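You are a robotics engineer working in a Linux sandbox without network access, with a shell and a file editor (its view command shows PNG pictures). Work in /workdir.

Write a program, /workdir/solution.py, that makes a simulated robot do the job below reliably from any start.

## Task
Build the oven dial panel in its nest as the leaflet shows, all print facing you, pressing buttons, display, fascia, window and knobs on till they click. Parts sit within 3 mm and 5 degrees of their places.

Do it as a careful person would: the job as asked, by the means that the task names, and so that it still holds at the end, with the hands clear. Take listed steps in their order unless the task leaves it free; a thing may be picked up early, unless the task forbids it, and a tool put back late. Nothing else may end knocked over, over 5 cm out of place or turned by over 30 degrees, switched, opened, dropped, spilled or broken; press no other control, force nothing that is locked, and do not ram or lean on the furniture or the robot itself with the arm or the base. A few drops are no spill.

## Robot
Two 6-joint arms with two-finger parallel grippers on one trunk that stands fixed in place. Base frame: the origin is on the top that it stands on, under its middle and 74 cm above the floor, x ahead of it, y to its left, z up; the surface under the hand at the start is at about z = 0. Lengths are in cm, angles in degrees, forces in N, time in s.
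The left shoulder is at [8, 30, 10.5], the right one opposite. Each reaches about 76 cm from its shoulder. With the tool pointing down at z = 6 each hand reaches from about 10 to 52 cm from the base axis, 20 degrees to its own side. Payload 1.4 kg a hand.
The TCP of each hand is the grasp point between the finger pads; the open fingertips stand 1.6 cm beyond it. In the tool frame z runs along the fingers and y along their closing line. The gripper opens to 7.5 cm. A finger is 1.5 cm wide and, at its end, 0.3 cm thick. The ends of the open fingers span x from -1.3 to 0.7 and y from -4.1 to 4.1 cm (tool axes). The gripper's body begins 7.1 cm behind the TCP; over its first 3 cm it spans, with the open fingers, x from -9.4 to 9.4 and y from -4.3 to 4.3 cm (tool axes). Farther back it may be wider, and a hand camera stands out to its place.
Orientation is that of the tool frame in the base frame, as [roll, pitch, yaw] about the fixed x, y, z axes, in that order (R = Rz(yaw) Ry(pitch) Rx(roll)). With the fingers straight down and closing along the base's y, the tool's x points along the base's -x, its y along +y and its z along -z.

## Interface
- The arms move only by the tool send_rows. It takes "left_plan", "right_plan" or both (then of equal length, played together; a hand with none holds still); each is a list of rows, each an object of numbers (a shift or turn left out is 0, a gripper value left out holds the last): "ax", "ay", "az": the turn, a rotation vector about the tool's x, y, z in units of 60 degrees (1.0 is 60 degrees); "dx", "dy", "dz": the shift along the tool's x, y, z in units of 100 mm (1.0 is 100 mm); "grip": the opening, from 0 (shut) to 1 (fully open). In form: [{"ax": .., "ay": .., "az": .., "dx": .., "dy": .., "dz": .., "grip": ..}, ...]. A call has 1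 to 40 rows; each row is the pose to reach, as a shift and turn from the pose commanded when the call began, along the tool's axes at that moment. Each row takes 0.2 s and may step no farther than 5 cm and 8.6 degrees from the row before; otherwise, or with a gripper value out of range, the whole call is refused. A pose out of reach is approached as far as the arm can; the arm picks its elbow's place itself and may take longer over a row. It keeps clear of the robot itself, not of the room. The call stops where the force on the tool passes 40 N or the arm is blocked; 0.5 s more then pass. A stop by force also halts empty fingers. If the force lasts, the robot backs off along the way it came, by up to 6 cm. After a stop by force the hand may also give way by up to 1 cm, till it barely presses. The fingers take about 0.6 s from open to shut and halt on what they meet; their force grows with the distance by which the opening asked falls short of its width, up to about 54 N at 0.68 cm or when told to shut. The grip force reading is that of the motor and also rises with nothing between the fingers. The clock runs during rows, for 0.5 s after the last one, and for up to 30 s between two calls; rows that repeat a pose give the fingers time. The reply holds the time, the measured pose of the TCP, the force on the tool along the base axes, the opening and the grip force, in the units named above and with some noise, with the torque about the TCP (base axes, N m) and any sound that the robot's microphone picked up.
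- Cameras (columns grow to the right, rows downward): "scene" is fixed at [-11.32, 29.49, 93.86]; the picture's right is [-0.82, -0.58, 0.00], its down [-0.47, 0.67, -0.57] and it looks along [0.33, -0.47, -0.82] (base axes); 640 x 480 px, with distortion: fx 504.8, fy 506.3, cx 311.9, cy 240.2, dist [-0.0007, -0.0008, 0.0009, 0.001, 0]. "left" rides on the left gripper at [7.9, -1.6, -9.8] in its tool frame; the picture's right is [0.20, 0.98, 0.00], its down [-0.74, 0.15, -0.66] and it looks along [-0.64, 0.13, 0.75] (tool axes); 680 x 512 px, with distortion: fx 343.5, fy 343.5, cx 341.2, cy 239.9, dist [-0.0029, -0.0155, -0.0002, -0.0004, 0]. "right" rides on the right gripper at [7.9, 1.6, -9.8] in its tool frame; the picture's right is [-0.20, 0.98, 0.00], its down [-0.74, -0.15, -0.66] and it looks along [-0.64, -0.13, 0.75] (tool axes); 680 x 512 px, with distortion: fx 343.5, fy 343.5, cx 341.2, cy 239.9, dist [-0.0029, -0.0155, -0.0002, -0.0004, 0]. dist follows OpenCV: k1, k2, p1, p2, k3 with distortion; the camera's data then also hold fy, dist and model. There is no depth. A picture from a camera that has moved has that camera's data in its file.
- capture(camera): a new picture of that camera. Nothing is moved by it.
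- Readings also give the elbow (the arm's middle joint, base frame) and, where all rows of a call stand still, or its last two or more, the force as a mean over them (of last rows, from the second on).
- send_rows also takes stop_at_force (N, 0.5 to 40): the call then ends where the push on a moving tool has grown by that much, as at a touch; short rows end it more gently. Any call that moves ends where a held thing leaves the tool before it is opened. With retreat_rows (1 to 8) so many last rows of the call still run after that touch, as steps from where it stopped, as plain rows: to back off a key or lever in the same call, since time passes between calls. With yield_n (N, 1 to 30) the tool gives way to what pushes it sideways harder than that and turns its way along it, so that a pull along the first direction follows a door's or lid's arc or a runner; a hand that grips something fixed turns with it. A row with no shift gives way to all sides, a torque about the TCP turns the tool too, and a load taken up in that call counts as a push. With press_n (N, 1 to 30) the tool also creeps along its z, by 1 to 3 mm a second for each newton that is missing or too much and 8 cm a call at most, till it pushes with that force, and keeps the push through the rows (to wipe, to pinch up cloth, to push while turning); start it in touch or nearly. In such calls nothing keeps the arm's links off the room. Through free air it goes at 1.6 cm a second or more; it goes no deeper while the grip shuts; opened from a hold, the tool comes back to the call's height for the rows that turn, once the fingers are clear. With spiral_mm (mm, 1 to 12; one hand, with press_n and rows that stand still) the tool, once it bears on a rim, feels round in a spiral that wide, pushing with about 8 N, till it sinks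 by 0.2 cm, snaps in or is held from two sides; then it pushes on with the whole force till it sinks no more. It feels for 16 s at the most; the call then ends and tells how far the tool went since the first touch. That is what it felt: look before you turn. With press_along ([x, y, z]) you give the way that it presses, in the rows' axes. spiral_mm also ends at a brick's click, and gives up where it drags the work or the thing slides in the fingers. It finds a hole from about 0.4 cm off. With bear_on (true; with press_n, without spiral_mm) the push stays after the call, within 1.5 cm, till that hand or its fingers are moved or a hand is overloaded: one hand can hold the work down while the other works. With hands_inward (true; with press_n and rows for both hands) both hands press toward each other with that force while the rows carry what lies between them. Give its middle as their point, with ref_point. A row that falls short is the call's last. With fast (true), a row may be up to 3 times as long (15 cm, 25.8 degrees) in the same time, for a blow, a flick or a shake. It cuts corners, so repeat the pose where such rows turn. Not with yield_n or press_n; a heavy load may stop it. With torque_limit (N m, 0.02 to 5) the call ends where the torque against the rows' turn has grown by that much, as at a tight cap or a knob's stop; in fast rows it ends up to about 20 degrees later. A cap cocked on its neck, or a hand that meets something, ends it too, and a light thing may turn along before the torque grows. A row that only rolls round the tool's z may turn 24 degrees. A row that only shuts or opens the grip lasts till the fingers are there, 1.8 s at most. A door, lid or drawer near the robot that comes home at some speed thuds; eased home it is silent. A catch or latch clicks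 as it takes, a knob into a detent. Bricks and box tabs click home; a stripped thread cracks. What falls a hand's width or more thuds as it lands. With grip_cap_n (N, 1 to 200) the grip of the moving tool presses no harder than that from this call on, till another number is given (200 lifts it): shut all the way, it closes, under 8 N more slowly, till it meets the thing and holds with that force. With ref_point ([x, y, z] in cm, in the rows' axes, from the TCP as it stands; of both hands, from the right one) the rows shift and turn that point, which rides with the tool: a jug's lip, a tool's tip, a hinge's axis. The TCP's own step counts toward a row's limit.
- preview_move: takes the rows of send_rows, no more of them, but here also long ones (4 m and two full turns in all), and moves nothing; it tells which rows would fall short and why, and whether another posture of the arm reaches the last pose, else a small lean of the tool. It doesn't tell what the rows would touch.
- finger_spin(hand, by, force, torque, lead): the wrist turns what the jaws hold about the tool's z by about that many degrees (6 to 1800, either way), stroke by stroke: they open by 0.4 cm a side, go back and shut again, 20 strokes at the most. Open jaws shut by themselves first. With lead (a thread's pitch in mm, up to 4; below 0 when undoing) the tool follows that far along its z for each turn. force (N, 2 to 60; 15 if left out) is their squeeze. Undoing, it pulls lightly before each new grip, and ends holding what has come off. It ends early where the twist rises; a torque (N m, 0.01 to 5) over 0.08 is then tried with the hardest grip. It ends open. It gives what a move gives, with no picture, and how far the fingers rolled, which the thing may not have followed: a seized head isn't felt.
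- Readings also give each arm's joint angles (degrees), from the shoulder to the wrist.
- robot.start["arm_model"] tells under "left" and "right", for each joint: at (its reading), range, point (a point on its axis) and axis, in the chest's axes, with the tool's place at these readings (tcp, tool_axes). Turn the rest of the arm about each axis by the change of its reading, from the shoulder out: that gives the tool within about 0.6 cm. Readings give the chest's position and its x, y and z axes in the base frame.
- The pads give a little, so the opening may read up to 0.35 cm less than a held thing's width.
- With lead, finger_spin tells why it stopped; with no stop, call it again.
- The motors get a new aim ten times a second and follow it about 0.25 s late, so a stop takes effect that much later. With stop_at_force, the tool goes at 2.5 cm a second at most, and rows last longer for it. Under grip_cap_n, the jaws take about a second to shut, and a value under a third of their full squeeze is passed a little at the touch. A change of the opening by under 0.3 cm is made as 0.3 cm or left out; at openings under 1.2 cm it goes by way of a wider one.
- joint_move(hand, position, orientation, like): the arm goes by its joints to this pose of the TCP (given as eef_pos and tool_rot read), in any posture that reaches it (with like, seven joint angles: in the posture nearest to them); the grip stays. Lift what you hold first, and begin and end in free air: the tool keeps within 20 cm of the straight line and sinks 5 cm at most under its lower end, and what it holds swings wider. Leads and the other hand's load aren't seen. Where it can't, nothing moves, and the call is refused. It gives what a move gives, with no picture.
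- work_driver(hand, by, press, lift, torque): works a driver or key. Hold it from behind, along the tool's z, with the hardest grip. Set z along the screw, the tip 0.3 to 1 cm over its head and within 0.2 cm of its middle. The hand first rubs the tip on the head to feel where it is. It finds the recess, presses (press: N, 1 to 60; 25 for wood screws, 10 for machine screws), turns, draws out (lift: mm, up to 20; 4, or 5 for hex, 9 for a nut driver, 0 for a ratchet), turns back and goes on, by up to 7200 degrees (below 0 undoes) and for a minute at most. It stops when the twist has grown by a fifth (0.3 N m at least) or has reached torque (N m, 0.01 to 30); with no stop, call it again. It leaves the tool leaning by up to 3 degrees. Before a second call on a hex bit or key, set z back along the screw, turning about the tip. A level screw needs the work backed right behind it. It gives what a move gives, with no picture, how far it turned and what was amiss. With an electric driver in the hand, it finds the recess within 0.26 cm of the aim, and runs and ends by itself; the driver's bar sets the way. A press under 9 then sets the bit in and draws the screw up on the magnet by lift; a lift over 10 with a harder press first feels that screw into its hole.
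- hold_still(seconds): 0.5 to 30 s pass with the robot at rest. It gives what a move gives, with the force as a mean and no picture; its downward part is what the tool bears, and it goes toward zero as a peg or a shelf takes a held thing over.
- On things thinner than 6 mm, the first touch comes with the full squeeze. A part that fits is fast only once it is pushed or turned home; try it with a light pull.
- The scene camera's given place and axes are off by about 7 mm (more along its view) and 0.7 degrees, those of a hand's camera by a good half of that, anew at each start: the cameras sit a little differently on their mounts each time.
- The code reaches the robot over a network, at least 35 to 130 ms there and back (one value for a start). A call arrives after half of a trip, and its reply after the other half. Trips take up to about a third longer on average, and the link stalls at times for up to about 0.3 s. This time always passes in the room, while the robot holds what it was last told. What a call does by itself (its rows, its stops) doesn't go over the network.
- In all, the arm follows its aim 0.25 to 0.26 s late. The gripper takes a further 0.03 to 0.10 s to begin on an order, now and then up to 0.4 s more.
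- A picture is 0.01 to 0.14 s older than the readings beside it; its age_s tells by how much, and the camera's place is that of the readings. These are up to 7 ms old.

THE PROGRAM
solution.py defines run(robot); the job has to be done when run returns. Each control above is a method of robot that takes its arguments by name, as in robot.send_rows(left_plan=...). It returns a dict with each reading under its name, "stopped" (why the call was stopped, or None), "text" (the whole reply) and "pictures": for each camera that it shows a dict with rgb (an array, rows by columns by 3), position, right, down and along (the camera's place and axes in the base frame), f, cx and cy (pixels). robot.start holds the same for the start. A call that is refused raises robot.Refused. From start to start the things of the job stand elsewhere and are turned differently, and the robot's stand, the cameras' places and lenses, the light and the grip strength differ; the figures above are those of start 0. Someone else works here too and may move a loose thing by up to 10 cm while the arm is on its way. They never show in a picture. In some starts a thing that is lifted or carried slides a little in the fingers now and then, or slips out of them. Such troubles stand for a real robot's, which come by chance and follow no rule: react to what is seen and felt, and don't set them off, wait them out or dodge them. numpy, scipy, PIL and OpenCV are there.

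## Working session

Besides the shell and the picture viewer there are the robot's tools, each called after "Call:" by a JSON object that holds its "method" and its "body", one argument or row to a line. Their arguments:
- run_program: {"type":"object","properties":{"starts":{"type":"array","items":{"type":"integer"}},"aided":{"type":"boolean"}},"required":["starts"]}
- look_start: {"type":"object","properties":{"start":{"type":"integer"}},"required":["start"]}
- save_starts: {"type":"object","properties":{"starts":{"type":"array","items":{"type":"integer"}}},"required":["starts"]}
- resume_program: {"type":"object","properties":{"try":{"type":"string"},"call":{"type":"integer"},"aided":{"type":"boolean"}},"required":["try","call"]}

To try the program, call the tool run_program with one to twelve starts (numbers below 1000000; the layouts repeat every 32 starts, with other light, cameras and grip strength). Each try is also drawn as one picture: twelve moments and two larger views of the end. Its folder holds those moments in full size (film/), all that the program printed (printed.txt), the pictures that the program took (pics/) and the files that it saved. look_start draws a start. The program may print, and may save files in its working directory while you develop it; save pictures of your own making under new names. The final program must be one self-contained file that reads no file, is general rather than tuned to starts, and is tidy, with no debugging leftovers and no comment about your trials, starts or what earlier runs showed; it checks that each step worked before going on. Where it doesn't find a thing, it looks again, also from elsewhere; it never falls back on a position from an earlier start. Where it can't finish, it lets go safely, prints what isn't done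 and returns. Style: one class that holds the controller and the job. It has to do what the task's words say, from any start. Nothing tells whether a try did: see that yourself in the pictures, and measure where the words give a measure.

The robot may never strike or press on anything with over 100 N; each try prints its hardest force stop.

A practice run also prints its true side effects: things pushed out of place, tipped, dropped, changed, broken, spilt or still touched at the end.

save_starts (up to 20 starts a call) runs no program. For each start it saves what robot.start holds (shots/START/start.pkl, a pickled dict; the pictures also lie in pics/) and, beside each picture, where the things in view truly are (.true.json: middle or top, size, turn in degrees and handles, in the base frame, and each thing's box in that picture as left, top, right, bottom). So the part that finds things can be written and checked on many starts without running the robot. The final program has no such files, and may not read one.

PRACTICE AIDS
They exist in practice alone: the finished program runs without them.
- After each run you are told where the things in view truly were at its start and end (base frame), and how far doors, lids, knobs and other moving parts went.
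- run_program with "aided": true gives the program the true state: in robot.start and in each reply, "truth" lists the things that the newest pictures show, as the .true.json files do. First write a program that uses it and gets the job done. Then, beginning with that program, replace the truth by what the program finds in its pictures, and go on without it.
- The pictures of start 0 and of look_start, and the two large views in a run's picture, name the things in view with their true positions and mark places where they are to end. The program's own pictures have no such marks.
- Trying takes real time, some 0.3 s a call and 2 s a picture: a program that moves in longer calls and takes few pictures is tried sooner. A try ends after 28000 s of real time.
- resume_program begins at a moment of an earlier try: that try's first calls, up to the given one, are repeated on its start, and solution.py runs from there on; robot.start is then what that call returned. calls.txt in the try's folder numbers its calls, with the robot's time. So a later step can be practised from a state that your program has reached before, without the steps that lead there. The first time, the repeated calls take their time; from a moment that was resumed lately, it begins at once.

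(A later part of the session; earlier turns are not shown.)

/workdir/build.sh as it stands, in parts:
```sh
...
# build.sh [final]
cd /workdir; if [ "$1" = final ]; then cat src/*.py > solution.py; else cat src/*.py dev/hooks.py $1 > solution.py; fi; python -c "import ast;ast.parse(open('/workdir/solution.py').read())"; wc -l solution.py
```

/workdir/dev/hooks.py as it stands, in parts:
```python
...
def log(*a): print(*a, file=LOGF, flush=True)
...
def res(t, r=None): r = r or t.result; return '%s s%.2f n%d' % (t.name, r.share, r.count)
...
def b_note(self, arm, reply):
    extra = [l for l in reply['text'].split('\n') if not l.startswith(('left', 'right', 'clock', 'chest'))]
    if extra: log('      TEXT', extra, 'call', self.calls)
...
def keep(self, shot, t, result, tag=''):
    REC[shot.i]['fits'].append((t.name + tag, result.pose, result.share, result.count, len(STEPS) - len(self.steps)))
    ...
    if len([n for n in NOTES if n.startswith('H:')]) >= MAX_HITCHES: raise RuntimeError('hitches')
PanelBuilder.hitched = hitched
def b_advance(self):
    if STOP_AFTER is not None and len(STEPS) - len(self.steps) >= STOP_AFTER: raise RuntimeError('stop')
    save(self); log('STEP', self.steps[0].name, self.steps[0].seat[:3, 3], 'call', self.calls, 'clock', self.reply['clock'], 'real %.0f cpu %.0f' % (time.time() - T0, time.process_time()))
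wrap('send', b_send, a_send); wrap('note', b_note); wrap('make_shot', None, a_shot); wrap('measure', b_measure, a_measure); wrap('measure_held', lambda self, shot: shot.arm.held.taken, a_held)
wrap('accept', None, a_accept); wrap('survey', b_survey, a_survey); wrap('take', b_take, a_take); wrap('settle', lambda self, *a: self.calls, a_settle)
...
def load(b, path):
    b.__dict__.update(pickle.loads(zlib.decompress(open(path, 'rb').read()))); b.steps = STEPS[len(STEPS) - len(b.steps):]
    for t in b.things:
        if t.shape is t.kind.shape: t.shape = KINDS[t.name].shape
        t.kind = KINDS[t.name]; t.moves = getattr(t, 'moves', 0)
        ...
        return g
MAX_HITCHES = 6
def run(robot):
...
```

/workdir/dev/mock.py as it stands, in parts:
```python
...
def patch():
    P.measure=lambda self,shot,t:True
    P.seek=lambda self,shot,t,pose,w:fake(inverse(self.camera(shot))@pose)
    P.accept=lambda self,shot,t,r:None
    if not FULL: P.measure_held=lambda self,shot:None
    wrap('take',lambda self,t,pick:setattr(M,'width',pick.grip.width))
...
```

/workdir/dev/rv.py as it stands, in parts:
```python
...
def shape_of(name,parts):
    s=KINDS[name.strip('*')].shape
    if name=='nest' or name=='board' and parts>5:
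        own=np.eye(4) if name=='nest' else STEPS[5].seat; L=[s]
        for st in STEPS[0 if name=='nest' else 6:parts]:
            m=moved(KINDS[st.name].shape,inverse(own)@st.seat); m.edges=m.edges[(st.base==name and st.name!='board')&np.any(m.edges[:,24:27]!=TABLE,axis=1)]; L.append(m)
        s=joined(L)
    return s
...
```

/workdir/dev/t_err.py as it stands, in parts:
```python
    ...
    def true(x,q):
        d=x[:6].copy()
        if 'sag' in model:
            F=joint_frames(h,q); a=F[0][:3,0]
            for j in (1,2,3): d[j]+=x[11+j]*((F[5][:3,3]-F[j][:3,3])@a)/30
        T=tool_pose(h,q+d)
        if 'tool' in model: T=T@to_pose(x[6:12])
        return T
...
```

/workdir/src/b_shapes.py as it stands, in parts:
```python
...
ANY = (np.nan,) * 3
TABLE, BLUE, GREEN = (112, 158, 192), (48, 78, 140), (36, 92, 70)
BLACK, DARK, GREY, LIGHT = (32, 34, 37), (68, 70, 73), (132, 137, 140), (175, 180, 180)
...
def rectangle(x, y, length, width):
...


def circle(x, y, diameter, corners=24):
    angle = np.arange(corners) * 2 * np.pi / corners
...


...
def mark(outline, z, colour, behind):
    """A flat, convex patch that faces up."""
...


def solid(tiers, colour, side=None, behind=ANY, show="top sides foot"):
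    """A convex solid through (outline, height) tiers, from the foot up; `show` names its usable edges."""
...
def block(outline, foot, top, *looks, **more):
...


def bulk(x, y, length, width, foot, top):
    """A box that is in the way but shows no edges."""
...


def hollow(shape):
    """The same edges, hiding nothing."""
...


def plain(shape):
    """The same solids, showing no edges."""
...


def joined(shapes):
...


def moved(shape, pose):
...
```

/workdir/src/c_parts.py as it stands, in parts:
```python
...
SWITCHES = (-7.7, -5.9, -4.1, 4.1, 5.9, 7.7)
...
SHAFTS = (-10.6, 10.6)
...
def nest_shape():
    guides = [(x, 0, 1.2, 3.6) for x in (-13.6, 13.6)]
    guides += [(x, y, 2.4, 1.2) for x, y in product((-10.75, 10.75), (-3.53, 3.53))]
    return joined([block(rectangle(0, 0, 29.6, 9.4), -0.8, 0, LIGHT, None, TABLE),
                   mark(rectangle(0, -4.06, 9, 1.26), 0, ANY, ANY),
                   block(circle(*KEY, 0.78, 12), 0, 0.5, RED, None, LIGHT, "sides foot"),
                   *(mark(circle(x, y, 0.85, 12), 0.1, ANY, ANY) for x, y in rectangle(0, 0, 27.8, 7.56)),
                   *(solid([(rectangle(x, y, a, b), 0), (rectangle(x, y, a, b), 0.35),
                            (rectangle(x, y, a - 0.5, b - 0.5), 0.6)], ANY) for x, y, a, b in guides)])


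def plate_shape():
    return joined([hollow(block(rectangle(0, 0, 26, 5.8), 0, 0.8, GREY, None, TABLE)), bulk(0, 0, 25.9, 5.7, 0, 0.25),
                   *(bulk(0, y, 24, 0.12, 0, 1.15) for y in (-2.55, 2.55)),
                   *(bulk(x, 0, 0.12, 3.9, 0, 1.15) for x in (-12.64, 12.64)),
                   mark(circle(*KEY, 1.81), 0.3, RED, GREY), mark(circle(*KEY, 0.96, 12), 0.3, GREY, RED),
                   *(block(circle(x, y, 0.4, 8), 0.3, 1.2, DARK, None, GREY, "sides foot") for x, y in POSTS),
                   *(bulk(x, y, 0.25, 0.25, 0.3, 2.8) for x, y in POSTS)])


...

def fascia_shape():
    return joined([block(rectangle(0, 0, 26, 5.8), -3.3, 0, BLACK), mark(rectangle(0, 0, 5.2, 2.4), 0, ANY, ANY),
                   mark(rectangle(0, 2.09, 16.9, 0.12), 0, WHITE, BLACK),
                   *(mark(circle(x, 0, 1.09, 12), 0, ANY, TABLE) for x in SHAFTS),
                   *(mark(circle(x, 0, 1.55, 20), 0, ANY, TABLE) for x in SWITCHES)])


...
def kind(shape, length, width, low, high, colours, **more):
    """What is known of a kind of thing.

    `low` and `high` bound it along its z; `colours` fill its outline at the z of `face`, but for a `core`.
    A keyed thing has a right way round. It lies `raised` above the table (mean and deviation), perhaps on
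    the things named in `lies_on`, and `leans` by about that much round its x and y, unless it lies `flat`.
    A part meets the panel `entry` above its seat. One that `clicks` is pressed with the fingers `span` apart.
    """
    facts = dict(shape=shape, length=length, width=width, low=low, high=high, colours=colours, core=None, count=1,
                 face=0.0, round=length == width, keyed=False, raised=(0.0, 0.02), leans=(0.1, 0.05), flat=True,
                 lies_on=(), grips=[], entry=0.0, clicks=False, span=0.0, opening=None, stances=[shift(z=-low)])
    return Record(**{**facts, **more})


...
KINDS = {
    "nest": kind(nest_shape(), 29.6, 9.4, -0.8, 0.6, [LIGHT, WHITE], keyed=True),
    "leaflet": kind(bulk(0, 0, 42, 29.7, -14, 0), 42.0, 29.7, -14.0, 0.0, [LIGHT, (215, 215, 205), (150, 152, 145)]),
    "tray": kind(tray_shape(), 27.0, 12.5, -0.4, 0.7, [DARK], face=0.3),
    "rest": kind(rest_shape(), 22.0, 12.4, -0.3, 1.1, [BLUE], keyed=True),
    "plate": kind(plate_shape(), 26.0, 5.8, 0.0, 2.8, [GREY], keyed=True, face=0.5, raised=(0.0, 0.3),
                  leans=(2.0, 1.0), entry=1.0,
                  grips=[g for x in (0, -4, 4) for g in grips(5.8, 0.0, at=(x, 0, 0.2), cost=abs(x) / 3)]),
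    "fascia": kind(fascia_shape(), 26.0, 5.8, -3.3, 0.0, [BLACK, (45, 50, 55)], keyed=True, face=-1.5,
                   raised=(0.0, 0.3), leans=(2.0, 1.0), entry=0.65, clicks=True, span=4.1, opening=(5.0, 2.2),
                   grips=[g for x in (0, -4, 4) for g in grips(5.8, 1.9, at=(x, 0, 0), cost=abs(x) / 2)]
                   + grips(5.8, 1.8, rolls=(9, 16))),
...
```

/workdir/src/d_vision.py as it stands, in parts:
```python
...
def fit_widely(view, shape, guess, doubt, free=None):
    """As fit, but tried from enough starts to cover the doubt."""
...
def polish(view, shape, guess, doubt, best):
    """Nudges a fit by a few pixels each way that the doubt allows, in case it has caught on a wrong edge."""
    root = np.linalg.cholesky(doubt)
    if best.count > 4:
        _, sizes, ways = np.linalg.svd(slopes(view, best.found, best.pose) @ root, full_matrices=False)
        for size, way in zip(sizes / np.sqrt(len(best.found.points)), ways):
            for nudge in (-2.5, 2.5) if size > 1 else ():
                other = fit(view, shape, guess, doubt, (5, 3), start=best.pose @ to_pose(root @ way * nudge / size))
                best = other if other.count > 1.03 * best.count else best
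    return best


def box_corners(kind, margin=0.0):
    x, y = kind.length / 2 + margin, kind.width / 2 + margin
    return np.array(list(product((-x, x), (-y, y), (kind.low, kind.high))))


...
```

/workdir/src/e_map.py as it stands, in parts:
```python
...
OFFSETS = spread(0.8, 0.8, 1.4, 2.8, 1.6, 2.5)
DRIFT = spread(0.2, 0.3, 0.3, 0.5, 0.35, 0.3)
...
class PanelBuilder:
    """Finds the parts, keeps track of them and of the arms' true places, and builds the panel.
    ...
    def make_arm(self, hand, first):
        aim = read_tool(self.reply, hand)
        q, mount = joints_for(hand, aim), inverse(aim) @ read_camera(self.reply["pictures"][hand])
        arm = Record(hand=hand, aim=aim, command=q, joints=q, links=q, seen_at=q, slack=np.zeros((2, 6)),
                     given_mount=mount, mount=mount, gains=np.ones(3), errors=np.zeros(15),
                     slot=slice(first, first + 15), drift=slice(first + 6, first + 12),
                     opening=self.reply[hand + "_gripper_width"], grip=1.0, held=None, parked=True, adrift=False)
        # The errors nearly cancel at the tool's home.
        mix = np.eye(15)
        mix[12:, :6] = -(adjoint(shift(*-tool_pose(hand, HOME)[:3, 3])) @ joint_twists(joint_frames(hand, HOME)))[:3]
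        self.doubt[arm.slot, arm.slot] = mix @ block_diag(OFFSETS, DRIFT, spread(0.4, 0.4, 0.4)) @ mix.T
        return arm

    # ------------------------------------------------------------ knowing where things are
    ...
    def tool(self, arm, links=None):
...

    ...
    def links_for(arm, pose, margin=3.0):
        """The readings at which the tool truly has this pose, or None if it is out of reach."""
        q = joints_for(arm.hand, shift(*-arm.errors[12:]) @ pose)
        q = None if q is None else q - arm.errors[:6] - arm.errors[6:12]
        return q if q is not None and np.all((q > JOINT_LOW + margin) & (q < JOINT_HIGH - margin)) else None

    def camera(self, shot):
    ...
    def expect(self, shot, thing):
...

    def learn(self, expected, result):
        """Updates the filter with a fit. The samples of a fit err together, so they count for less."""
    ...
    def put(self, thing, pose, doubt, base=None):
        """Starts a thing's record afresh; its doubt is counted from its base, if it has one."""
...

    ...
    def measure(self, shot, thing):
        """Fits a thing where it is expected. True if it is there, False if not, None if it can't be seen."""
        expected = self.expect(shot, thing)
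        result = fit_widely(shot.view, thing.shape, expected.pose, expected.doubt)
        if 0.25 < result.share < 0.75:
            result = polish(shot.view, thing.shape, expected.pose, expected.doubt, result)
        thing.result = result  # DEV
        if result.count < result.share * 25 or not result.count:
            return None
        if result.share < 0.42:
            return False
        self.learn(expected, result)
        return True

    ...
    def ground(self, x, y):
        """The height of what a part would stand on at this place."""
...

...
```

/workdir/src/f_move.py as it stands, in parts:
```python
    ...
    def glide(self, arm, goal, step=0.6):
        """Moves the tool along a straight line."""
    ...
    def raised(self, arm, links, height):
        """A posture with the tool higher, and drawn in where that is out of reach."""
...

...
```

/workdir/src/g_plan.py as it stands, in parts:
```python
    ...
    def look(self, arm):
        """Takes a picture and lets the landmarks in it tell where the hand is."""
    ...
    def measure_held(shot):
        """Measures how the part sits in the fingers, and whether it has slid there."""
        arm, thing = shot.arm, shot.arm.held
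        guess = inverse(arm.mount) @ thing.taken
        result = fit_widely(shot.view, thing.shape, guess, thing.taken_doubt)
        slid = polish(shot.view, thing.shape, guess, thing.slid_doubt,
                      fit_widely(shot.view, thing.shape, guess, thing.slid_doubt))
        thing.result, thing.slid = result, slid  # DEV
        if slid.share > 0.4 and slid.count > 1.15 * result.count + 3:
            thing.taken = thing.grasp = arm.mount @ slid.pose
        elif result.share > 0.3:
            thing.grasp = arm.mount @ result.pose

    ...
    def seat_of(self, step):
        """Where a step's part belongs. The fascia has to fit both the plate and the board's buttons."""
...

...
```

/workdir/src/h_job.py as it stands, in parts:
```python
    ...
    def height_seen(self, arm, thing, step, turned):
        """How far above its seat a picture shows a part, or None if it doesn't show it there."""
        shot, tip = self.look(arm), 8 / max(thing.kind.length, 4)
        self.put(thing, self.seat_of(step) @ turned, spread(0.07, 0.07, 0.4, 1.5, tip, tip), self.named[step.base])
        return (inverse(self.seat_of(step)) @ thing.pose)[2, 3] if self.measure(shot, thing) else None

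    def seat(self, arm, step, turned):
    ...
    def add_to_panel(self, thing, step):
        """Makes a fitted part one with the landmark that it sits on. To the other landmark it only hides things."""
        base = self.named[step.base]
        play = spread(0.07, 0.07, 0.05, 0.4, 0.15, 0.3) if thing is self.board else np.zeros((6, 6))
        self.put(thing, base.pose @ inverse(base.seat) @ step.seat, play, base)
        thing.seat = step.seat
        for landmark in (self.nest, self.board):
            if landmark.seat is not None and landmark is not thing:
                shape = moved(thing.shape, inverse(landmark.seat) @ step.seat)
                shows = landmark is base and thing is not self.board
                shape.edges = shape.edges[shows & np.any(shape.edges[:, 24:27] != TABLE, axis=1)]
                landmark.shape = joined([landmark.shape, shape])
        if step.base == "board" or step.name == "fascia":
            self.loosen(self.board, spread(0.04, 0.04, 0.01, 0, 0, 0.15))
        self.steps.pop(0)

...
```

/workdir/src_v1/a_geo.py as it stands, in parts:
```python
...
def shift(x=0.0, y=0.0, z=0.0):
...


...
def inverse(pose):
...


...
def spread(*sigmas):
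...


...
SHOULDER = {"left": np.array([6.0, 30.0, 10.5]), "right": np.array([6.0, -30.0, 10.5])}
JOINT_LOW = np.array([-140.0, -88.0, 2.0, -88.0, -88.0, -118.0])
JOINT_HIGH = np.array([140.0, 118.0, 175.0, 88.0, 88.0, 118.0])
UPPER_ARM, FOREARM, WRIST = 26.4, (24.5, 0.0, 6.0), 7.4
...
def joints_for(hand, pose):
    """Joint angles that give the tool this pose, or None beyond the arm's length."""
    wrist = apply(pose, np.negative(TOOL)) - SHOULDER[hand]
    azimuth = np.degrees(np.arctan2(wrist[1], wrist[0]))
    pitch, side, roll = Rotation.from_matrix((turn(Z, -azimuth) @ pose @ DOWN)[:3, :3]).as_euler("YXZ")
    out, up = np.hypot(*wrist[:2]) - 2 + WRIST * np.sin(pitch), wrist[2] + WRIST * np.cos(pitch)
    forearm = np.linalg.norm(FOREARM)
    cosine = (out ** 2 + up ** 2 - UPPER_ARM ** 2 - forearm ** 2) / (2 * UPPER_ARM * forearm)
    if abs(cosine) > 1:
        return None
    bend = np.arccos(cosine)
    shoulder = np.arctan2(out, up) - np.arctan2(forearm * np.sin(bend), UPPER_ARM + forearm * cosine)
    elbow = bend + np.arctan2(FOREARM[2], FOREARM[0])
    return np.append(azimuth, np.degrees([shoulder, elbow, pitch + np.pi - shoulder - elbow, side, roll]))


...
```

View /workdir/view/a.png

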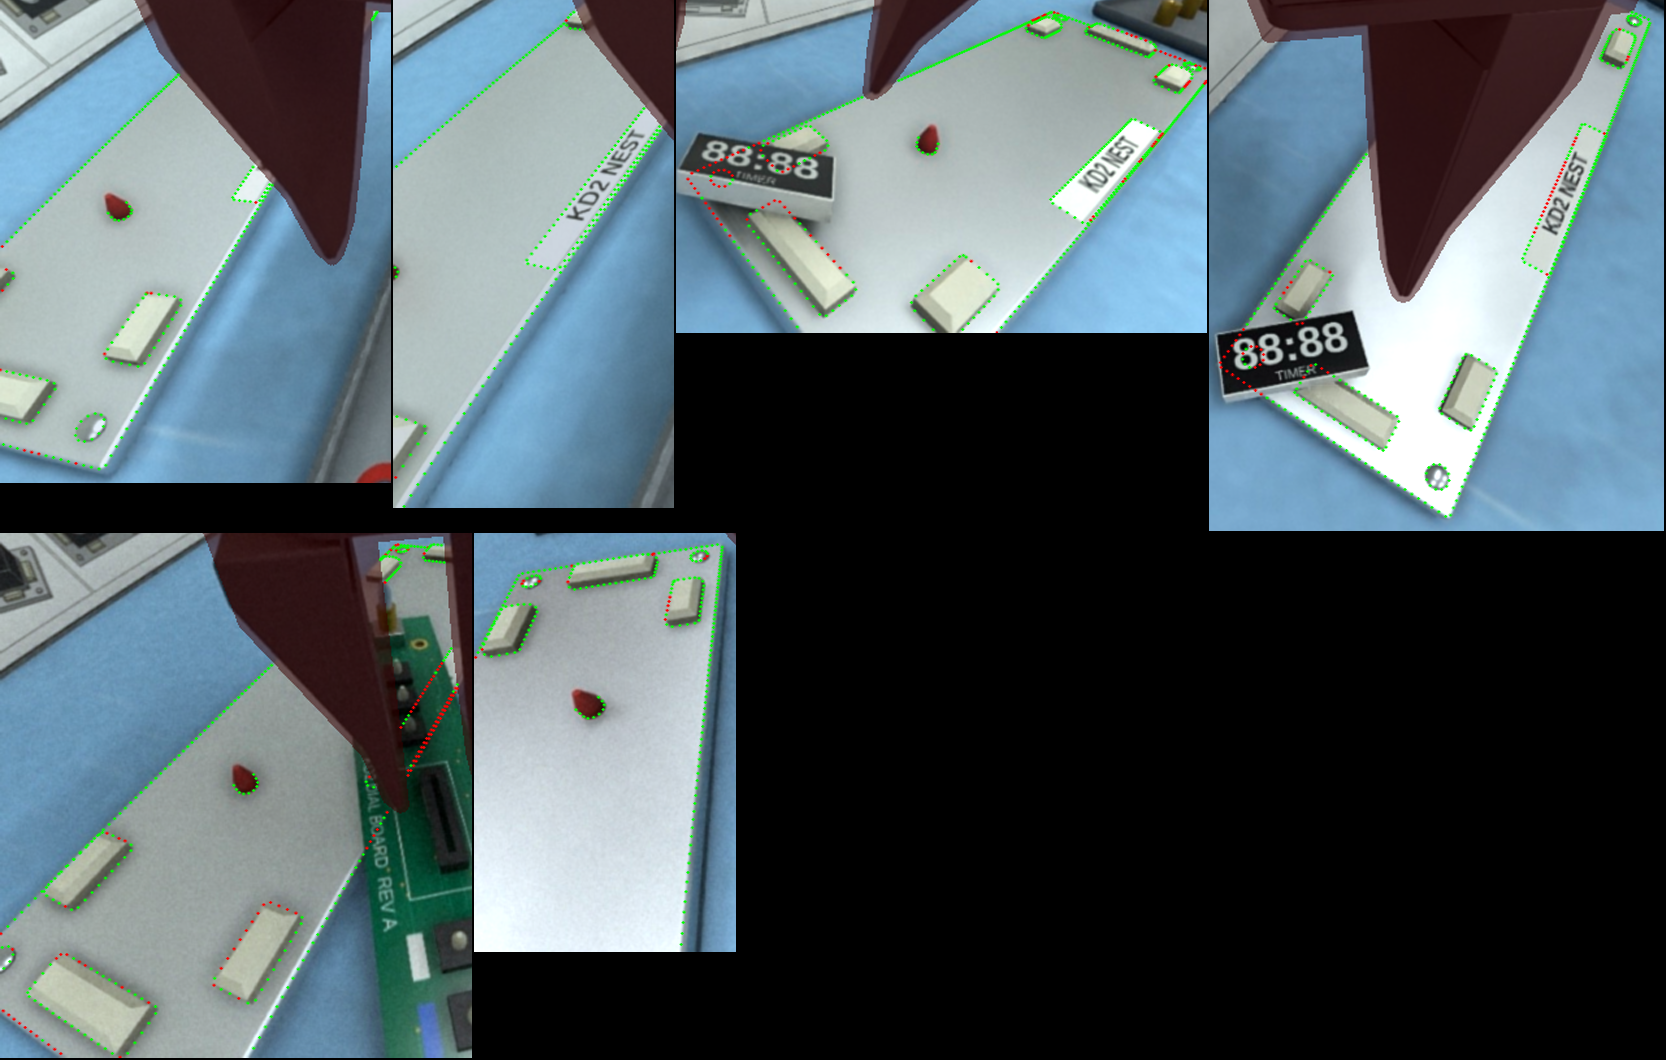

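```bash
cd /workdir && grep -v TEXT runs/013_start6/log.txt | sed -n 1,30p | cut -c1-700; python - <<'EOF'
import json,glob
for s in (6,):
    seen={}
    for f in glob.glob(f'shots/{s}/pics/*.true.json'):
        d=json.load(open(f)); d=d if isinstance(d,list) else d.get('things',d)
        for t in d: seen[t['name']]=t
    for k,t in seen.items(): print(k,{a:b for a,b in t.items() if a not in('name','box')})
EOF
```

```text
SURVEY call 0 shot 0
  leaflet 58.2,-20.8,-96 c146 s0; tray 18.0,-57.3,88 c78 s73; rest 39.6,4.7,-90 c86 s87; plate 21.9,10.5,-69 c82 s74; fascia 46.8,-66.2,-139 c62 s71; board 24.2,-18.9,-155 c56 s62; window 43.4,0.2,90 c80 s92; display 63.0,8.3,121 c71 s60; red 14.8,-59.2,-0 c66 s84; orange 15.3,-47.2,-0 c84 s78; yellow 14.4,-67.2,0 c72 s92; white 15.0,-55.2,-0 c61 s87; blue 14.7,-63.2,0 c80 s85; green 15.2,-51.2,-0 c85 s74; knob 19.9,-62.8,-0 c66 s62; knob 19.7,-67.5,-0 c69 s59; spacer 20.3,-51.1,0 c67 s59; spacer 20.2,-54.9,-0 c65 s61; spacer 20.1,-58.8,0 c69 s58; spacer 20.5,-47.3,-0 c75 s53
STEP plate [0. 0. 0.] call 22 clock 47.0 real 282 cpu 52
  take board [ 24.15 -18.91   1.15] right tilt 0 w 3.8 cost 0.7 q [ 16. -11. 138.  51.   3. -79.] call 22
      #10 nest s0.68 n194 True moved [-0.25 -0.38 -0.12 -0.47  0.41 -0.21]
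      #10 accept board s0.67 n465 [ 24.12 -18.91   1.13] yaw -155.0 lean 5.3
      #11 nest s0.62 n155 True moved [-0.03 -0.03 -0.06 -0.07 -0.13 -0.02]
      #11 board s0.67 n457 True moved [ 0.01  0.   -0.   -0.05  0.05  0.06]
    settle 1 calls [ 0.01 -0.    0.04] [-0.29  0.89 -0.33]
    settle 0 calls [-0.06  0.04 -0.01] [-0.09  0.14  0.18]
    taken: w 3.67 off [ 0.    0.07  0.05 -0.01  0.    0.  ]
  set down at [ 40.8  -28.41   0.16] -90
      #12 held board s0.79 n513 | s0.79 n513 vs taken [-0.01  0.04  0.04 -0.15  0.06 -0.17] w 3.67
      #12 nest s0.77 n41 True moved [ 0.12 -0.03  0.09 -0.   -0.22  0.08]
    lower: left 0.00 [-0.02  0.05  0.  ] [0.04 0.2  0.14] F [0.2, 0.8, 1.3]
    eased [ 3.09 11.98 -0.62] F [1.4, -0.2, 0.1]
      #13 nest s0.69 n45 True moved [-0.04  0.02 -0.06  0.    0.12  0.  ]
      #13 accept board s0.70 n479 [ 40.71 -28.31   0.22] yaw -89.9 lean 0.5
STEP plate [0. 0. 0.] call 40 clock 109.0 real 363 cpu 57
  take plate [21.87 10.46  0.  ] right tilt 0 w 5.8 cost 0.1 q [72. 48. 60. 72. -1. 40.] call 40
      #14 accept plate s0.65 n147 [21.84 10.45  0.  ] yaw -69.7 lean 0.0
      #15 plate s0.66 n151 True moved [ 0.02 -0.03  0.   -0.1   0.06  0.11]
    settle 0 calls [ 0.01 -0.04  0.  ] [-0.13  0.05 -0.03]
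    settle 0 calls [ 0.01 -0.04 -0.11] [-0.2   0.07 -0.1 ]
    taken: w 5.72 off [-0.08  0.    0.22  0.    0.28  0.  ]
  seat plate q [ 22.  -1. 129.  52.  -0.  70.] call 47
      #16 held plate s0.54 n103 | s0.55 n103 vs taken [ 0.09  0.05 -0.   -0.23 -0.25  0.44] w 5.72
      #16 nest s0.81 n76 True moved [ 0.17 -0.11 -0.03 -0.2  -0.33  0.13]
      #17 held plate s0.38 n72 | s0.38 n73 vs taken [ 0.06 -0.01 -0.04 -0.19 -0.12  0.11] w 5.72
      #17 nest s0.81 n119 True moved [ 0.04 -0.02 -0.    0.18  0.15 -0.1 ]
grey back plate {'centre': [21.8, 10.4, 1.4], 'size': [26.0, 5.8, 2.8], 'yaw': -70.0, 'tilt': 0, 'foot_top_z': [0.0, 2.8]}
dial board {'centre': [23.9, -19.1, 2.7], 'size': [24.8, 4.6, 3.3], 'yaw': -155.0, 'tilt': 5, 'foot_top_z': [0.0, 5.3]}
brass spacer {'centre': [19.7, -58.6, 1.3], 'size': [1.2, 1.2, 1.8], 'yaw': -93.0, 'tilt': 0, 'foot_top_z': [0.4, 2.2]}
red button {'centre': [14.5, -59.0, 1.3], 'size': [1.4, 1.4, 1.8], 'yaw': -93.0, 'tilt': 0, 'foot_top_z': [0.4, 2.2]}
orange button {'centre': [15.1, -47.0, 1.3], 'size': [1.4, 1.4, 1.8], 'yaw': -93.0, 'tilt': 0, 'foot_top_z': [0.4, 2.2]}
yellow button {'centre': [14.1, -67.0, 1.3], 'size': [1.4, 1.4, 1.8], 'yaw': -93.0, 'tilt': 0, 'foot_top_z': [0.4, 2.2]}
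white button {'centre': [14.7, -55.0, 1.3], 'size': [1.4, 1.4, 1.8], 'yaw': -93.0, 'tilt': 0, 'foot_top_z': [0.4, 2.2]}
blue button {'centre': [14.3, -63.0, 1.3], 'size': [1.4, 1.4, 1.8], 'yaw': -93.0, 'tilt': 0, 'foot_top_z': [0.4, 2.2]}
green button {'centre': [14.9, -51.0, 1.3], 'size': [1.4, 1.4, 1.8], 'yaw': -93.0, 'tilt': 0, 'foot_top_z': [0.4, 2.2]}
silver-topped knob {'centre': [19.3, -67.4, 1.3], 'size': [2.8, 2.8, 1.8], 'yaw': -93.0, 'tilt': 0, 'foot_top_z': [0.4, 2.2]}
digit display {'centre': [62.8, 7.7, 0.6], 'size': [5.0, 2.2, 1.4], 'yaw': 121.0, 'tilt': 20, 'foot_top_z': [-0.5, 1.6]}
black fascia {'centre': [46.3, -66.1, 1.7], 'size': [26.0, 5.8, 3.3], 'yaw': -140.0, 'tilt': 0, 'foot_top_z': [0.0, 3.3]}
```

```bash
cd /workdir && python - <<'EOF'
import re
def sub(f,a,b,n=1):
    s=open(f).read(); assert s.count(a)>=1,(f,a); open(f,'w').write(s.replace(a,b) if n==0 else s.replace(a,b,n))
sub('src/a_geo.py','JOINT_LOW = np.array([-140.0, -88.0, 2.0,','JOINT_LOW = np.array([-140.0, -88.0, 20.0,')
sub('src/a_geo.py','"""Joint angles that give the tool this pose, or None beyond the arm\'s length."""','"""Joint angles that give the tool this pose; beyond the arm\'s length they leave the joints\' range."""')
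sub('src/a_geo.py','''    cosine = (out ** 2 + up ** 2 - UPPER_ARM ** 2 - forearm ** 2) / (2 * UPPER_ARM * forearm)
    if abs(cosine) > 1:
        return None
''','''    cosine = np.clip((out ** 2 + up ** 2 - UPPER_ARM ** 2 - forearm ** 2) / (2 * UPPER_ARM * forearm), -1, 1)
''')
sub('src/e_map.py','''        q = joints_for(arm.hand, shift(*-arm.errors[12:]) @ pose)
        q = None if q is None else q - arm.errors[:6] - arm.errors[6:12]
        return q if q is not None and np.all((q > JOINT_LOW + margin) & (q < JOINT_HIGH - margin)) else None
''','''        true = joints_for(arm.hand, shift(*-arm.errors[12:]) @ pose)
        q = true - arm.errors[:6] - arm.errors[6:12]
        within = (np.minimum(q, true) > JOINT_LOW + margin) & (q < JOINT_HIGH - margin)
        return q if within.all() else None
''')
sub('src/c_parts.py','''    return joined([block(rectangle(0, 0, 29.6, 9.4), -0.8, 0, LIGHT, None, TABLE),
''','''    bevel = [(rectangle(0, 0, 29.72, 9.43), -0.13), (rectangle(0, 0, 29.6, 9.3), 0)]
    return joined([solid(bevel, LIGHT, None, TABLE, "top foot"), bulk(0, 0, 29.6, 9.3, -0.8, -0.2),
''')
sub('src/c_parts.py','mark(circle(x, y, 0.85, 12), 0.1, ANY, ANY) for x, y in rectangle(0, 0, 27.8, 7.56)','mark(circle(x, y, 0.82, 12), 0.11, ANY, ANY) for x, y in rectangle(0, 0, 27.88, 7.56)')
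sub('src/c_parts.py','''    return joined([hollow(block(rectangle(0, 0, 26, 5.8), 0, 0.8, GREY, None, TABLE)), bulk(0, 0, 25.9, 5.7, 0, 0.25),
''','''    return joined([hollow(block(rectangle(0, 0, 26, 5.8), 0, 0.8, GREY, None, ground)), bulk(0, 0, 25.9, 5.7, 0, 0.25),
''')
sub('src/c_parts.py','def plate_shape():','def plate_shape(ground):')
sub('src/c_parts.py','kind(plate_shape(), 26.0, 5.8, 0.0, 2.8, [GREY], keyed=True, face=0.5, raised=(0.0, 0.3),\n                  leans=(2.0, 1.0), entry=1.0,','kind(plate_shape((150, 175, 192)), 26.0, 5.8, 0.0, 2.8, [GREY], keyed=True, face=0.5, raised=(0.0, 0.3),\n                  leans=(2.0, 1.0), entry=1.0, carried=plate_shape((175, 185, 192)),')
sub('src/c_parts.py','lies_on=(), grips=[], entry=0.0, clicks=False, span=0.0, opening=None, stances=[shift(z=-low)])','lies_on=(), grips=[], entry=0.0, clicks=False, span=0.0, opening=None, stances=[shift(z=-low)],\n                 carried=shape)')
EOF
grep -n "TABLE" src/h_job.py src/c_parts.py
```

```text
src/h_job.py:169:                shape.edges = shape.edges[shows & np.any(shape.edges[:, 24:27] != TABLE, axis=1)]
src/c_parts.py:18:    return joined([solid(bevel, LIGHT, None, TABLE, "top foot"), bulk(0, 0, 29.6, 9.3, -0.8, -0.2),
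src/c_parts.py:53:                   *(mark(circle(x, 0, 1.09, 12), 0, ANY, TABLE) for x in SHAFTS),
src/c_parts.py:54:                   *(mark(circle(x, 0, 1.55, 20), 0, ANY, TABLE) for x in SWITCHES)])
src/c_parts.py:85:    return joined([hollow(solid(tiers, DARK, None, TABLE, "top foot")), bulk(0, 0, 26, 11.5, -0.4, 0),
src/c_parts.py:91:    return joined([block(rectangle(0, 0, 22, 12.4), -0.3, 0, BLUE, None, TABLE),
```

```bash
cd /workdir && python - <<'EOF'
def sub(f,a,b,n=1):
    s=open(f).read(); assert s.count(a)>=1,(f,a); open(f,'w').write(s.replace(a,b) if n==0 else s.replace(a,b,n))
sub('src/c_parts.py','''def plate_shape(ground):
    return joined([hollow(block(rectangle(0, 0, 26, 5.8), 0, 0.8, GREY, None, ground)), bulk(0, 0, 25.9, 5.7, 0, 0.25),
''','''def plate_shape(ground=None):
    """The plate's rim shows only against a known ground."""
    rims = [hollow(block(rectangle(0, 0, 26, 5.8), 0, 0.8, GREY, None, ground))] if ground else []
    return joined([*rims, bulk(0, 0, 25.9, 5.7, 0, 0.25),
''')
sub('src/c_parts.py','carried=plate_shape((175, 185, 192)),','carried=plate_shape((175, 185, 192)), fitted=plate_shape(),')
sub('src/c_parts.py','carried=shape)','carried=shape, fitted=shape)')
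sub('src/c_parts.py','''def fascia_shape():
''','''def fascia_shape(holes=()):
''')
sub('src/c_parts.py','''                   *(mark(circle(x, 0, 1.09, 12), 0, ANY, TABLE) for x in SHAFTS),
                   *(mark(circle(x, 0, 1.55, 20), 0, ANY, TABLE) for x in SWITCHES)])''','''                   *(mark(circle(x, 0, 1.09 if x in SHAFTS else 1.55, 16), 0, ANY, ANY) for x in holes)])''')
sub('src/c_parts.py','kind(fascia_shape(), 26.0','kind(fascia_shape(SHAFTS + SWITCHES), 26.0')
sub('src/c_parts.py','opening=(5.0, 2.2),','opening=(5.0, 2.2),\n                   fitted=fascia_shape(),')
sub('src/h_job.py','''                shape = moved(thing.shape, inverse(landmark.seat) @ step.seat)
                shows = landmark is base and thing is not self.board
                shape.edges = shape.edges[shows & np.any(shape.edges[:, 24:27] != TABLE, axis=1)]
                landmark.shape = joined([landmark.shape, shape])
''','''                shape = moved(thing.kind.fitted, inverse(landmark.seat) @ step.seat)
                shows = landmark is base and thing is not self.board
                landmark.shape = joined([landmark.shape, shape if shows else plain(shape)])
''')
# polish: larger nudges too
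sub('src/d_vision.py','''            for nudge in (-2.5, 2.5) if size > 1 else ():
                other''','''            for nudge in (pixels for pixels in (-2.5, 2.5, -6, 6) if abs(pixels) < 3 * size):
                other''')
sub('src/d_vision.py','''def box_corners(''','''def fit_well(view, shape, guess, doubt):
    result = fit_widely(view, shape, guess, doubt)
    return polish(view, shape, guess, doubt, result) if 0.2 < result.share < 0.78 else result


def box_corners(''')
sub('src/e_map.py','''        expected = self.expect(shot, thing)
        result = fit_widely(shot.view, thing.shape, expected.pose, expected.doubt)
        if 0.25 < result.share < 0.75:
            result = polish(shot.view, thing.shape, expected.pose, expected.doubt, result)
        thing.result = result  # DEV
''','''        arm, expected = shot.arm, self.expect(shot, thing)
        result = fit_well(shot.view, thing.shape, expected.pose, expected.doubt)
        if thing is self.nest and 0 < result.share < 0.6:  # the filter may be too sure of the arm
            slope = expected.slope[:, arm.slot]
            other = fit_well(shot.view, thing.shape, expected.pose, expected.doubt + slope @ arm.surprise @ slope.T)
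            if other.share > 0.5 and other.count > 1.3 * result.count + 10:
                self.doubt[arm.slot, arm.slot] += arm.surprise
                expected, result = self.expect(shot, thing), other
                self.surprised(shot, other)  # DEV
        thing.result = result  # DEV
''')
sub('src/e_map.py','''        self.doubt[arm.slot, arm.slot] = mix @ block_diag(OFFSETS, DRIFT, spread(0.4, 0.4, 0.4)) @ mix.T
''','''        self.doubt[arm.slot, arm.slot] = mix @ block_diag(OFFSETS, DRIFT, spread(0.4, 0.4, 0.4)) @ mix.T
        arm.surprise = mix @ block_diag(OFFSETS / 8, DRIFT, spread(0.3, 0.3, 0.3)) @ mix.T
''')
sub('src/g_plan.py','''        result = fit_widely(shot.view, thing.shape, guess, thing.taken_doubt)
        slid = polish(shot.view, thing.shape, guess, thing.slid_doubt,
                      fit_widely(shot.view, thing.shape, guess, thing.slid_doubt))
        thing.result, thing.slid = result, slid  # DEV
        if slid.share > 0.4 and slid.count > 1.15 * result.count + 3:''','''        result = fit_widely(shot.view, thing.kind.carried, guess, thing.taken_doubt)
        slid = fit_well(shot.view, thing.kind.carried, guess, thing.slid_doubt)
        thing.result, thing.slid = result, slid  # DEV
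        if slid.share > 0.5 and slid.count > 1.2 * result.count + 3:''')
sub('src/h_job.py','''        shot, tip = self.look(arm), 8 / max(thing.kind.length, 4)
        self.put(thing, self.seat_of(step) @ turned, spread(0.07, 0.07, 0.4, 1.5, tip, tip), self.named[step.base])
        return (inverse(self.seat_of(step)) @ thing.pose)[2, 3] if self.measure(shot, thing) else None
''','''        tip = 8 / max(thing.kind.length, 4)
        for again in (False, True):
            if again:
                self.glide(arm, self.tool(arm, self.raised(arm, arm.links, 2.0)))
            thing.pose = None
            shot = self.look(arm)
            self.put(thing, self.seat_of(step) @ turned, spread(0.07, 0.07, 0.4, 1.5, tip, tip), self.named[step.base])
            expected = self.expect(shot, thing)
            result = fit_well(shot.view, thing.kind.carried, expected.pose, expected.doubt)
            thing.result = result  # DEV
            self.kept(shot, thing)  # DEV
            if result.share > 0.33:
                self.learn(expected, result)
                return (inverse(self.seat_of(step)) @ thing.pose)[2, 3]
        return None
''')
sub('dev/hooks.py','PanelBuilder.hitched = hitched','''PanelBuilder.hitched = hitched
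def surprised(self, shot, r): log('      #%d SURPRISE s%.2f n%d' % (shot.i, r.share, r.count)); NOTES.append('surprise')
PanelBuilder.surprised = surprised
def kept(self, shot, t): keep(self, shot, t, t.result); log('      #%d at seat' % shot.i, res(t))
PanelBuilder.kept = kept''')
sub('dev/hooks.py',"('left', 'right', 'clock', 'chest')","('left', 'right', 'clock', 'chest', 'head', 'stops so far')")
sub('dev/hooks.py',"MAX_HITCHES = 6","MAX_HITCHES = 2")
sub('dev/rv.py',"m=moved(KINDS[st.name].shape,inverse(own)@st.seat); m.edges=m.edges[(st.base==name and st.name!='board')&np.any(m.edges[:,24:27]!=TABLE,axis=1)]; L.append(m)","m=moved(KINDS[st.name].fitted,inverse(own)@st.seat); L.append(m if st.base==name and st.name!='board' else plain(m))")
sub('dev/rv.py',"s=KINDS[name.strip('*')].shape","s=KINDS[name.strip('*')].carried if '*' in name else KINDS[name].shape")
EOF
./build.sh && cd dev && sed -i 's/P.accept=lambda self,shot,t,r:None/P.accept=lambda self,shot,t,r:None; P.height_seen=lambda self,arm,t,step,turned:(setattr(t,"pose",self.seat_of(step)),0.0)[1]/' mock.py && rm -f /tmp/mock/state*.pkl && time python mock.py 2 7 2>&1 | tail; cat t_det.py | head -40
```

```text
1701 solution.py
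2 calls 464 t 11 [] relays ['plate', 'board', 'display', 'fascia'] max cost 1.4
7 calls 484 t 8 [] relays ['display', 'board', 'yellow', 'fascia', 'knob'] max cost 1.7
from sv import *
for s in map(int,sys.argv[1].split(',')):
    b,shots,truth=load(s); t0=time.time(); out=[]
    for th in b.things:
        (b.find_leaflet if th.name=='leaflet' else b.find)(th,shots)
    for th in b.things:
        T=[t for t in truth if t['name']==NAME.get(th.name)]; k=th.kind
        if th.pose is None: out.append(f'{th.name} MISSING'+(' c%.2f s%.2f'%(th.best.colour,th.best.share) if th.best else '')); continue
        c=apply(th.pose,[0,0,(k.low+k.high)/2]); e=''
        if T:
            t=min(T,key=lambda t:np.linalg.norm(c-t['centre'])); e=' e(%.1f %.1f %.1f)'%tuple(c-t['centre'])
            if not k.round: e+=' y%.0f t%.0f/%.0f'%((yaw_of(th.pose)-t['yaw']+180)%360-180,lean_of(th.pose),t['tilt'])
        else: e=' (%.1f %.1f %.1f %.0f)'%(*th.pose[:3,3],yaw_of(th.pose))
        if len(sys.argv)>2: e+=getattr(th,'log','')
        elif k.round and th.best.colour*th.best.share**2>.24 and np.linalg.norm(c-t['centre'])<1: continue
        out.append('%s c%.0f s%.0f%s'%(th.name[:4],th.best.colour*100,th.best.share*100,e))
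    print(s,'%.0fs'%(time.time()-t0),'; '.join(out))
    if 0: print('   ',[a.errors[:6].round(1).tolist() for a in b.arms],np.sqrt(np.diag(b.doubt))[:6])
    pickle.dump((b.doubt,[(a.errors,a.mount) for a in b.arms],[t.pose for t in b.things]),open(f'/tmp/sv{s}.pkl','wb'))
real	1m49.477s
user	1m50.751s
sys	0m0.454s
```

Call:
{"method": "run_program", "body": {
  "starts": [0,7,24,4]
}}

```text
start 0: the program ran to its end; ended at 993 s after 576 calls; force stops 0; side effects: none; picture: runs/014_start0/film.png
truly, at the start (base frame, cm): grey back plate middle [15.0, 2.4, 1.4], turned -73.0 degrees; dial board middle [38.5, 13.9, 3.1], turned -93.0 degrees; brass spacer middle [23.8, -42.8, 1.3], turned -82.0 degrees; brass spacer middle [24.4, -46.6, 1.3], turned -82.0 degrees; brass spacer middle [25.0, -50.4, 1.3], turned -82.0 degrees; brass spacer middle [25.5, -54.1, 1.3], turned -82.0 degrees; red button middle [20.4, -55.5, 1.3], turned -82.0 degrees; orange button middle [18.7, -43.6, 1.3], turned -82.0 degrees; yellow button middle [21.6, -63.4, 1.3], turned -82.0 degrees; white button middle [19.9, -51.5, 1.3], turned -82.0 degrees; blue button middle [21.0, -59.4, 1.3], turned -82.0 degrees; green button middle [19.3, -47.6, 1.3], turned -82.0 degrees; silver-topped knob middle [26.1, -58.2, 1.3], turned -82.0 degrees; silver-topped knob middle [26.8, -62.8, 1.3], turned -82.0 degrees; digit display middle [58.4, 9.6, 0.6], turned -84.0 degrees; black fascia middle [40.1, -50.0, 1.7], turned 96.0 degrees
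truly, at the end (base frame, cm): grey back plate middle [28.5, -20.5, 2.2], turned -90.0 degrees; dial board middle [28.6, -20.4, 4.6], turned -90.0 degrees; red button middle [28.6, -12.7, 4.4], turned -22.0 degrees; orange button middle [28.6, -14.5, 4.4], turned 54.0 degrees; yellow button middle [28.6, -16.3, 4.4], turned 70.0 degrees; white button middle [28.6, -24.5, 4.4], turned -21.0 degrees; blue button middle [28.6, -26.3, 4.4], turned -112.0 degrees; green button middle [28.6, -28.1, 4.4], turned -113.0 degrees; silver-topped knob middle [28.6, -31.0, 5.9], turned -22.0 degrees; silver-topped knob middle [28.6, -9.8, 5.9], turned -22.0 degrees; digit display middle [28.6, -20.4, 3.8], turned -90.0 degrees; black fascia middle [28.5, -20.5, 3.3], turned -90.0 degrees; display window middle [28.5, -20.5, 5.2], turned -90.0 degrees; panel parts tray middle [22.7, -53.1, 0.6], turned -82.0 degrees; board rest middle [41.5, 13.8, 0.7], turned -93.0 degrees

start 7: the program ran to its end; ended at 654 s after 365 calls; force stops 0; side effects: none; picture: runs/014_start7/film.png
truly, at the start (base frame, cm): grey back plate middle [18.2, 45.6, 1.4], turned -77.0 degrees; dial board middle [21.8, 15.7, 2.3], turned 133.0 degrees; brass spacer middle [25.0, -10.4, 1.3], turned -90.0 degrees; brass spacer middle [25.0, -14.2, 1.3], turned -90.0 degrees; brass spacer middle [24.9, -18.0, 1.3], turned -90.0 degrees; brass spacer middle [24.9, -21.8, 1.3], turned -90.0 degrees; red button middle [19.7, -22.4, 1.3], turned -90.0 degrees; orange button middle [19.8, -10.4, 1.3], turned -90.0 degrees; yellow button middle [19.7, -30.4, 1.3], turned -90.0 degrees; white button middle [19.7, -18.4, 1.3], turned -90.0 degrees; blue button middle [19.7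, -26.4, 1.3], turned -90.0 degrees; green button middle [19.8, -14.4, 1.3], turned -90.0 degrees; silver-topped knob middle [24.9, -25.9, 1.3], turned -90.0 degrees; silver-topped knob middle [24.9, -30.6, 1.3], turned -90.0 degrees; digit display middle [30.9, 31.6, 0.8], turned 85.0 degrees; black fascia middle [47.7, -26.0, 1.7], turned -69.0 degrees
truly, at the end (base frame, cm): grey back plate middle [28.5, 14.5, 2.2], turned -90.0 degrees; dial board middle [28.5, 14.4, 4.6], turned -90.0 degrees; brass spacer middle [27.1, 24.5, 2.0], turned -117.0 degrees; brass spacer middle [29.9, 4.4, 2.0], turned -113.0 degrees; brass spacer middle [27.0, 4.4, 2.0], turned -117.0 degrees; red button middle [19.7, -22.4, 1.3], turned -90.0 degrees; orange button middle [19.8, -10.4, 1.3], turned -90.0 degrees; yellow button middle [19.7, -30.4, 1.3], turned -90.0 degrees; white button middle [19.7, -18.4, 1.3], turned -90.0 degrees; blue button middle [19.7, -26.4, 1.3], turned -90.0 degrees; green button middle [19.8, -14.4, 1.3], turned -90.0 degrees; silver-topped knob middle [24.9, -25.9, 1.3], turned -90.0 degrees; silver-topped knob middle [24.9, -30.6, 1.3], turned -90.0 degrees; digit display middle [40.3, 30.0, 0.6], turned 0.0 degrees; black fascia middle [47.7, -26.0, 1.7], turned -69.0 degrees; display window middle [43.5, 40.8, 1.4], turned -91.0 degrees
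FAILED RuntimeError('hitches') 11 left
H:the fingers met something over the red; H:the red isn't where it was

start 24: the program ran to its end; ended at 718 s after 448 calls; force stops 0; side effects: kd spacer2 is still touched; picture: runs/014_start24/film.png
truly, at the start (base frame, cm): grey back plate middle [14.6, 2.7, 1.4], turned -93.0 degrees; dial board middle [30.3, 30.3, 3.1], turned -77.0 degrees; brass spacer middle [24.9, -30.4, 1.3], turned -81.0 degrees; brass spacer middle [25.6, -34.1, 1.3], turned -81.0 degrees; brass spacer middle [26.2, -37.9, 1.3], turned -81.0 degrees; brass spacer middle [26.8, -41.6, 1.3], turned -81.0 degrees; red button middle [21.7, -43.0, 1.3], turned -81.0 degrees; orange button middle [19.8, -31.2, 1.3], turned -81.0 degrees; yellow button middle [23.0, -50.9, 1.3], turned -81.0 degrees; white button middle [21.1, -39.1, 1.3], turned -81.0 degrees; blue button middle [22.4, -47.0, 1.3], turned -81.0 degrees; green button middle [20.4, -35.1, 1.3], turned -81.0 degrees; silver-topped knob middle [27.4, -45.7, 1.3], turned -81.0 degrees; silver-topped knob middle [28.2, -50.3, 1.3], turned -81.0 degrees; digit display middle [60.2, 23.4, 0.6], turned 174.0 degrees; black fascia middle [50.1, -44.7, 1.7], turned 12.0 degrees
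truly, at the end (base frame, cm): grey back plate middle [28.9, -3.9, 3.1], turned -84.0 degrees; dial board middle [30.3, 30.3, 3.1], turned -77.0 degrees; brass spacer middle [24.9, -30.4, 1.3], turned -81.0 degrees; brass spacer middle [25.6, -34.1, 1.3], turned -81.0 degrees; brass spacer middle [29.8, 4.5, 5.2], turned 68.0 degrees; brass spacer middle [26.8, -41.6, 1.3], turned -81.0 degrees; red button middle [21.7, -43.0, 1.3], turned -81.0 degrees; orange button middle [19.8, -31.2, 1.3], turned -81.0 degrees; yellow button middle [23.0, -50.9, 1.3], turned -81.0 degrees; white button middle [21.1, -39.1, 1.3], turned -81.0 degrees; blue button middle [22.4, -47.0, 1.3], turned -81.0 degrees; green button middle [20.4, -35.1, 1.3], turned -81.0 degrees; silver-topped knob middle [27.4, -45.7, 1.3], turned -81.0 degrees; silver-topped knob middle [28.2, -50.3, 1.3], turned -81.0 degrees; digit display middle [60.2, 23.4, 0.6], turned 174.0 degrees; black fascia middle [50.1, -44.7, 1.7], turned 12.0 degrees
FAILED RuntimeError('hitches') 16 left
replan plate; slid plate; H:the spacer doesn't go in; H:the panel can't be seen

start 4: the program ran to its end; ended at 1373 s after 851 calls; force stops 0; side effects: none; picture: runs/014_start4/film.png
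truly, at the start (base frame, cm): grey back plate middle [17.9, 48.2, 1.4], turned -110.0 degrees; dial board middle [35.2, 45.4, 3.1], turned -88.0 degrees; brass spacer middle [24.3, -8.0, 1.3], turned -83.0 degrees; brass spacer middle [24.8, -11.8, 1.3], turned -83.0 degrees; brass spacer middle [25.3, -15.5, 1.3], turned -83.0 degrees; brass spacer middle [25.8, -19.3, 1.3], turned -83.0 degrees; red button middle [20.7, -20.6, 1.3], turned -83.0 degrees; orange button middle [19.1, -8.7, 1.3], turned -83.0 degrees; white button middle [20.2, -16.6, 1.3], turned -83.0 degrees; blue button middle [21.2, -24.5, 1.3], turned -83.0 degrees; green button middle [19.7, -12.6, 1.3], turned -83.0 degrees; silver-topped knob middle [26.3, -23.4, 1.3], turned -83.0 degrees; digit display middle [45.2, 55.6, 0.8], turned 170.0 degrees; black fascia middle [38.7, -14.5, 1.7], turned -90.0 degrees; display window middle [42.1, 41.1, 1.4], turned -88.0 degrees; board rest middle [38.2, 45.5, 0.7], turned -88.0 degrees
truly, at the end (base frame, cm): grey back plate middle [28.5, 14.5, 2.2], turned -90.0 degrees; dial board middle [28.5, 14.4, 4.6], turned -90.0 degrees; red button middle [28.6, 22.1, 4.4], turned -127.0 degrees; orange button middle [28.5, 20.3, 4.4], turned -98.0 degrees; yellow button middle [28.5, 18.5, 4.4], turned -37.0 degrees; white button middle [28.5, 10.3, 4.4], turned -111.0 degrees; blue button middle [28.5, 8.5, 4.4], turned 84.0 degrees; green button middle [28.5, 6.7, 4.4], turned -157.0 degrees; silver-topped knob middle [28.6, 25.0, 5.9], turned 36.0 degrees; silver-topped knob middle [28.5, 3.8, 5.9], turned -128.0 degrees; digit display middle [28.5, 14.4, 3.8], turned -91.0 degrees; black fascia middle [28.5, 14.5, 3.3], turned -90.0 degrees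; display window middle [28.5, 14.5, 5.2], turned 90.0 degrees; board rest middle [38.2, 45.5, 0.7], turned -88.0 degrees; panel parts tray middle [23.0, -18.2, 0.6], turned -83.0 degrees
H:the fascia isn't where it was
```

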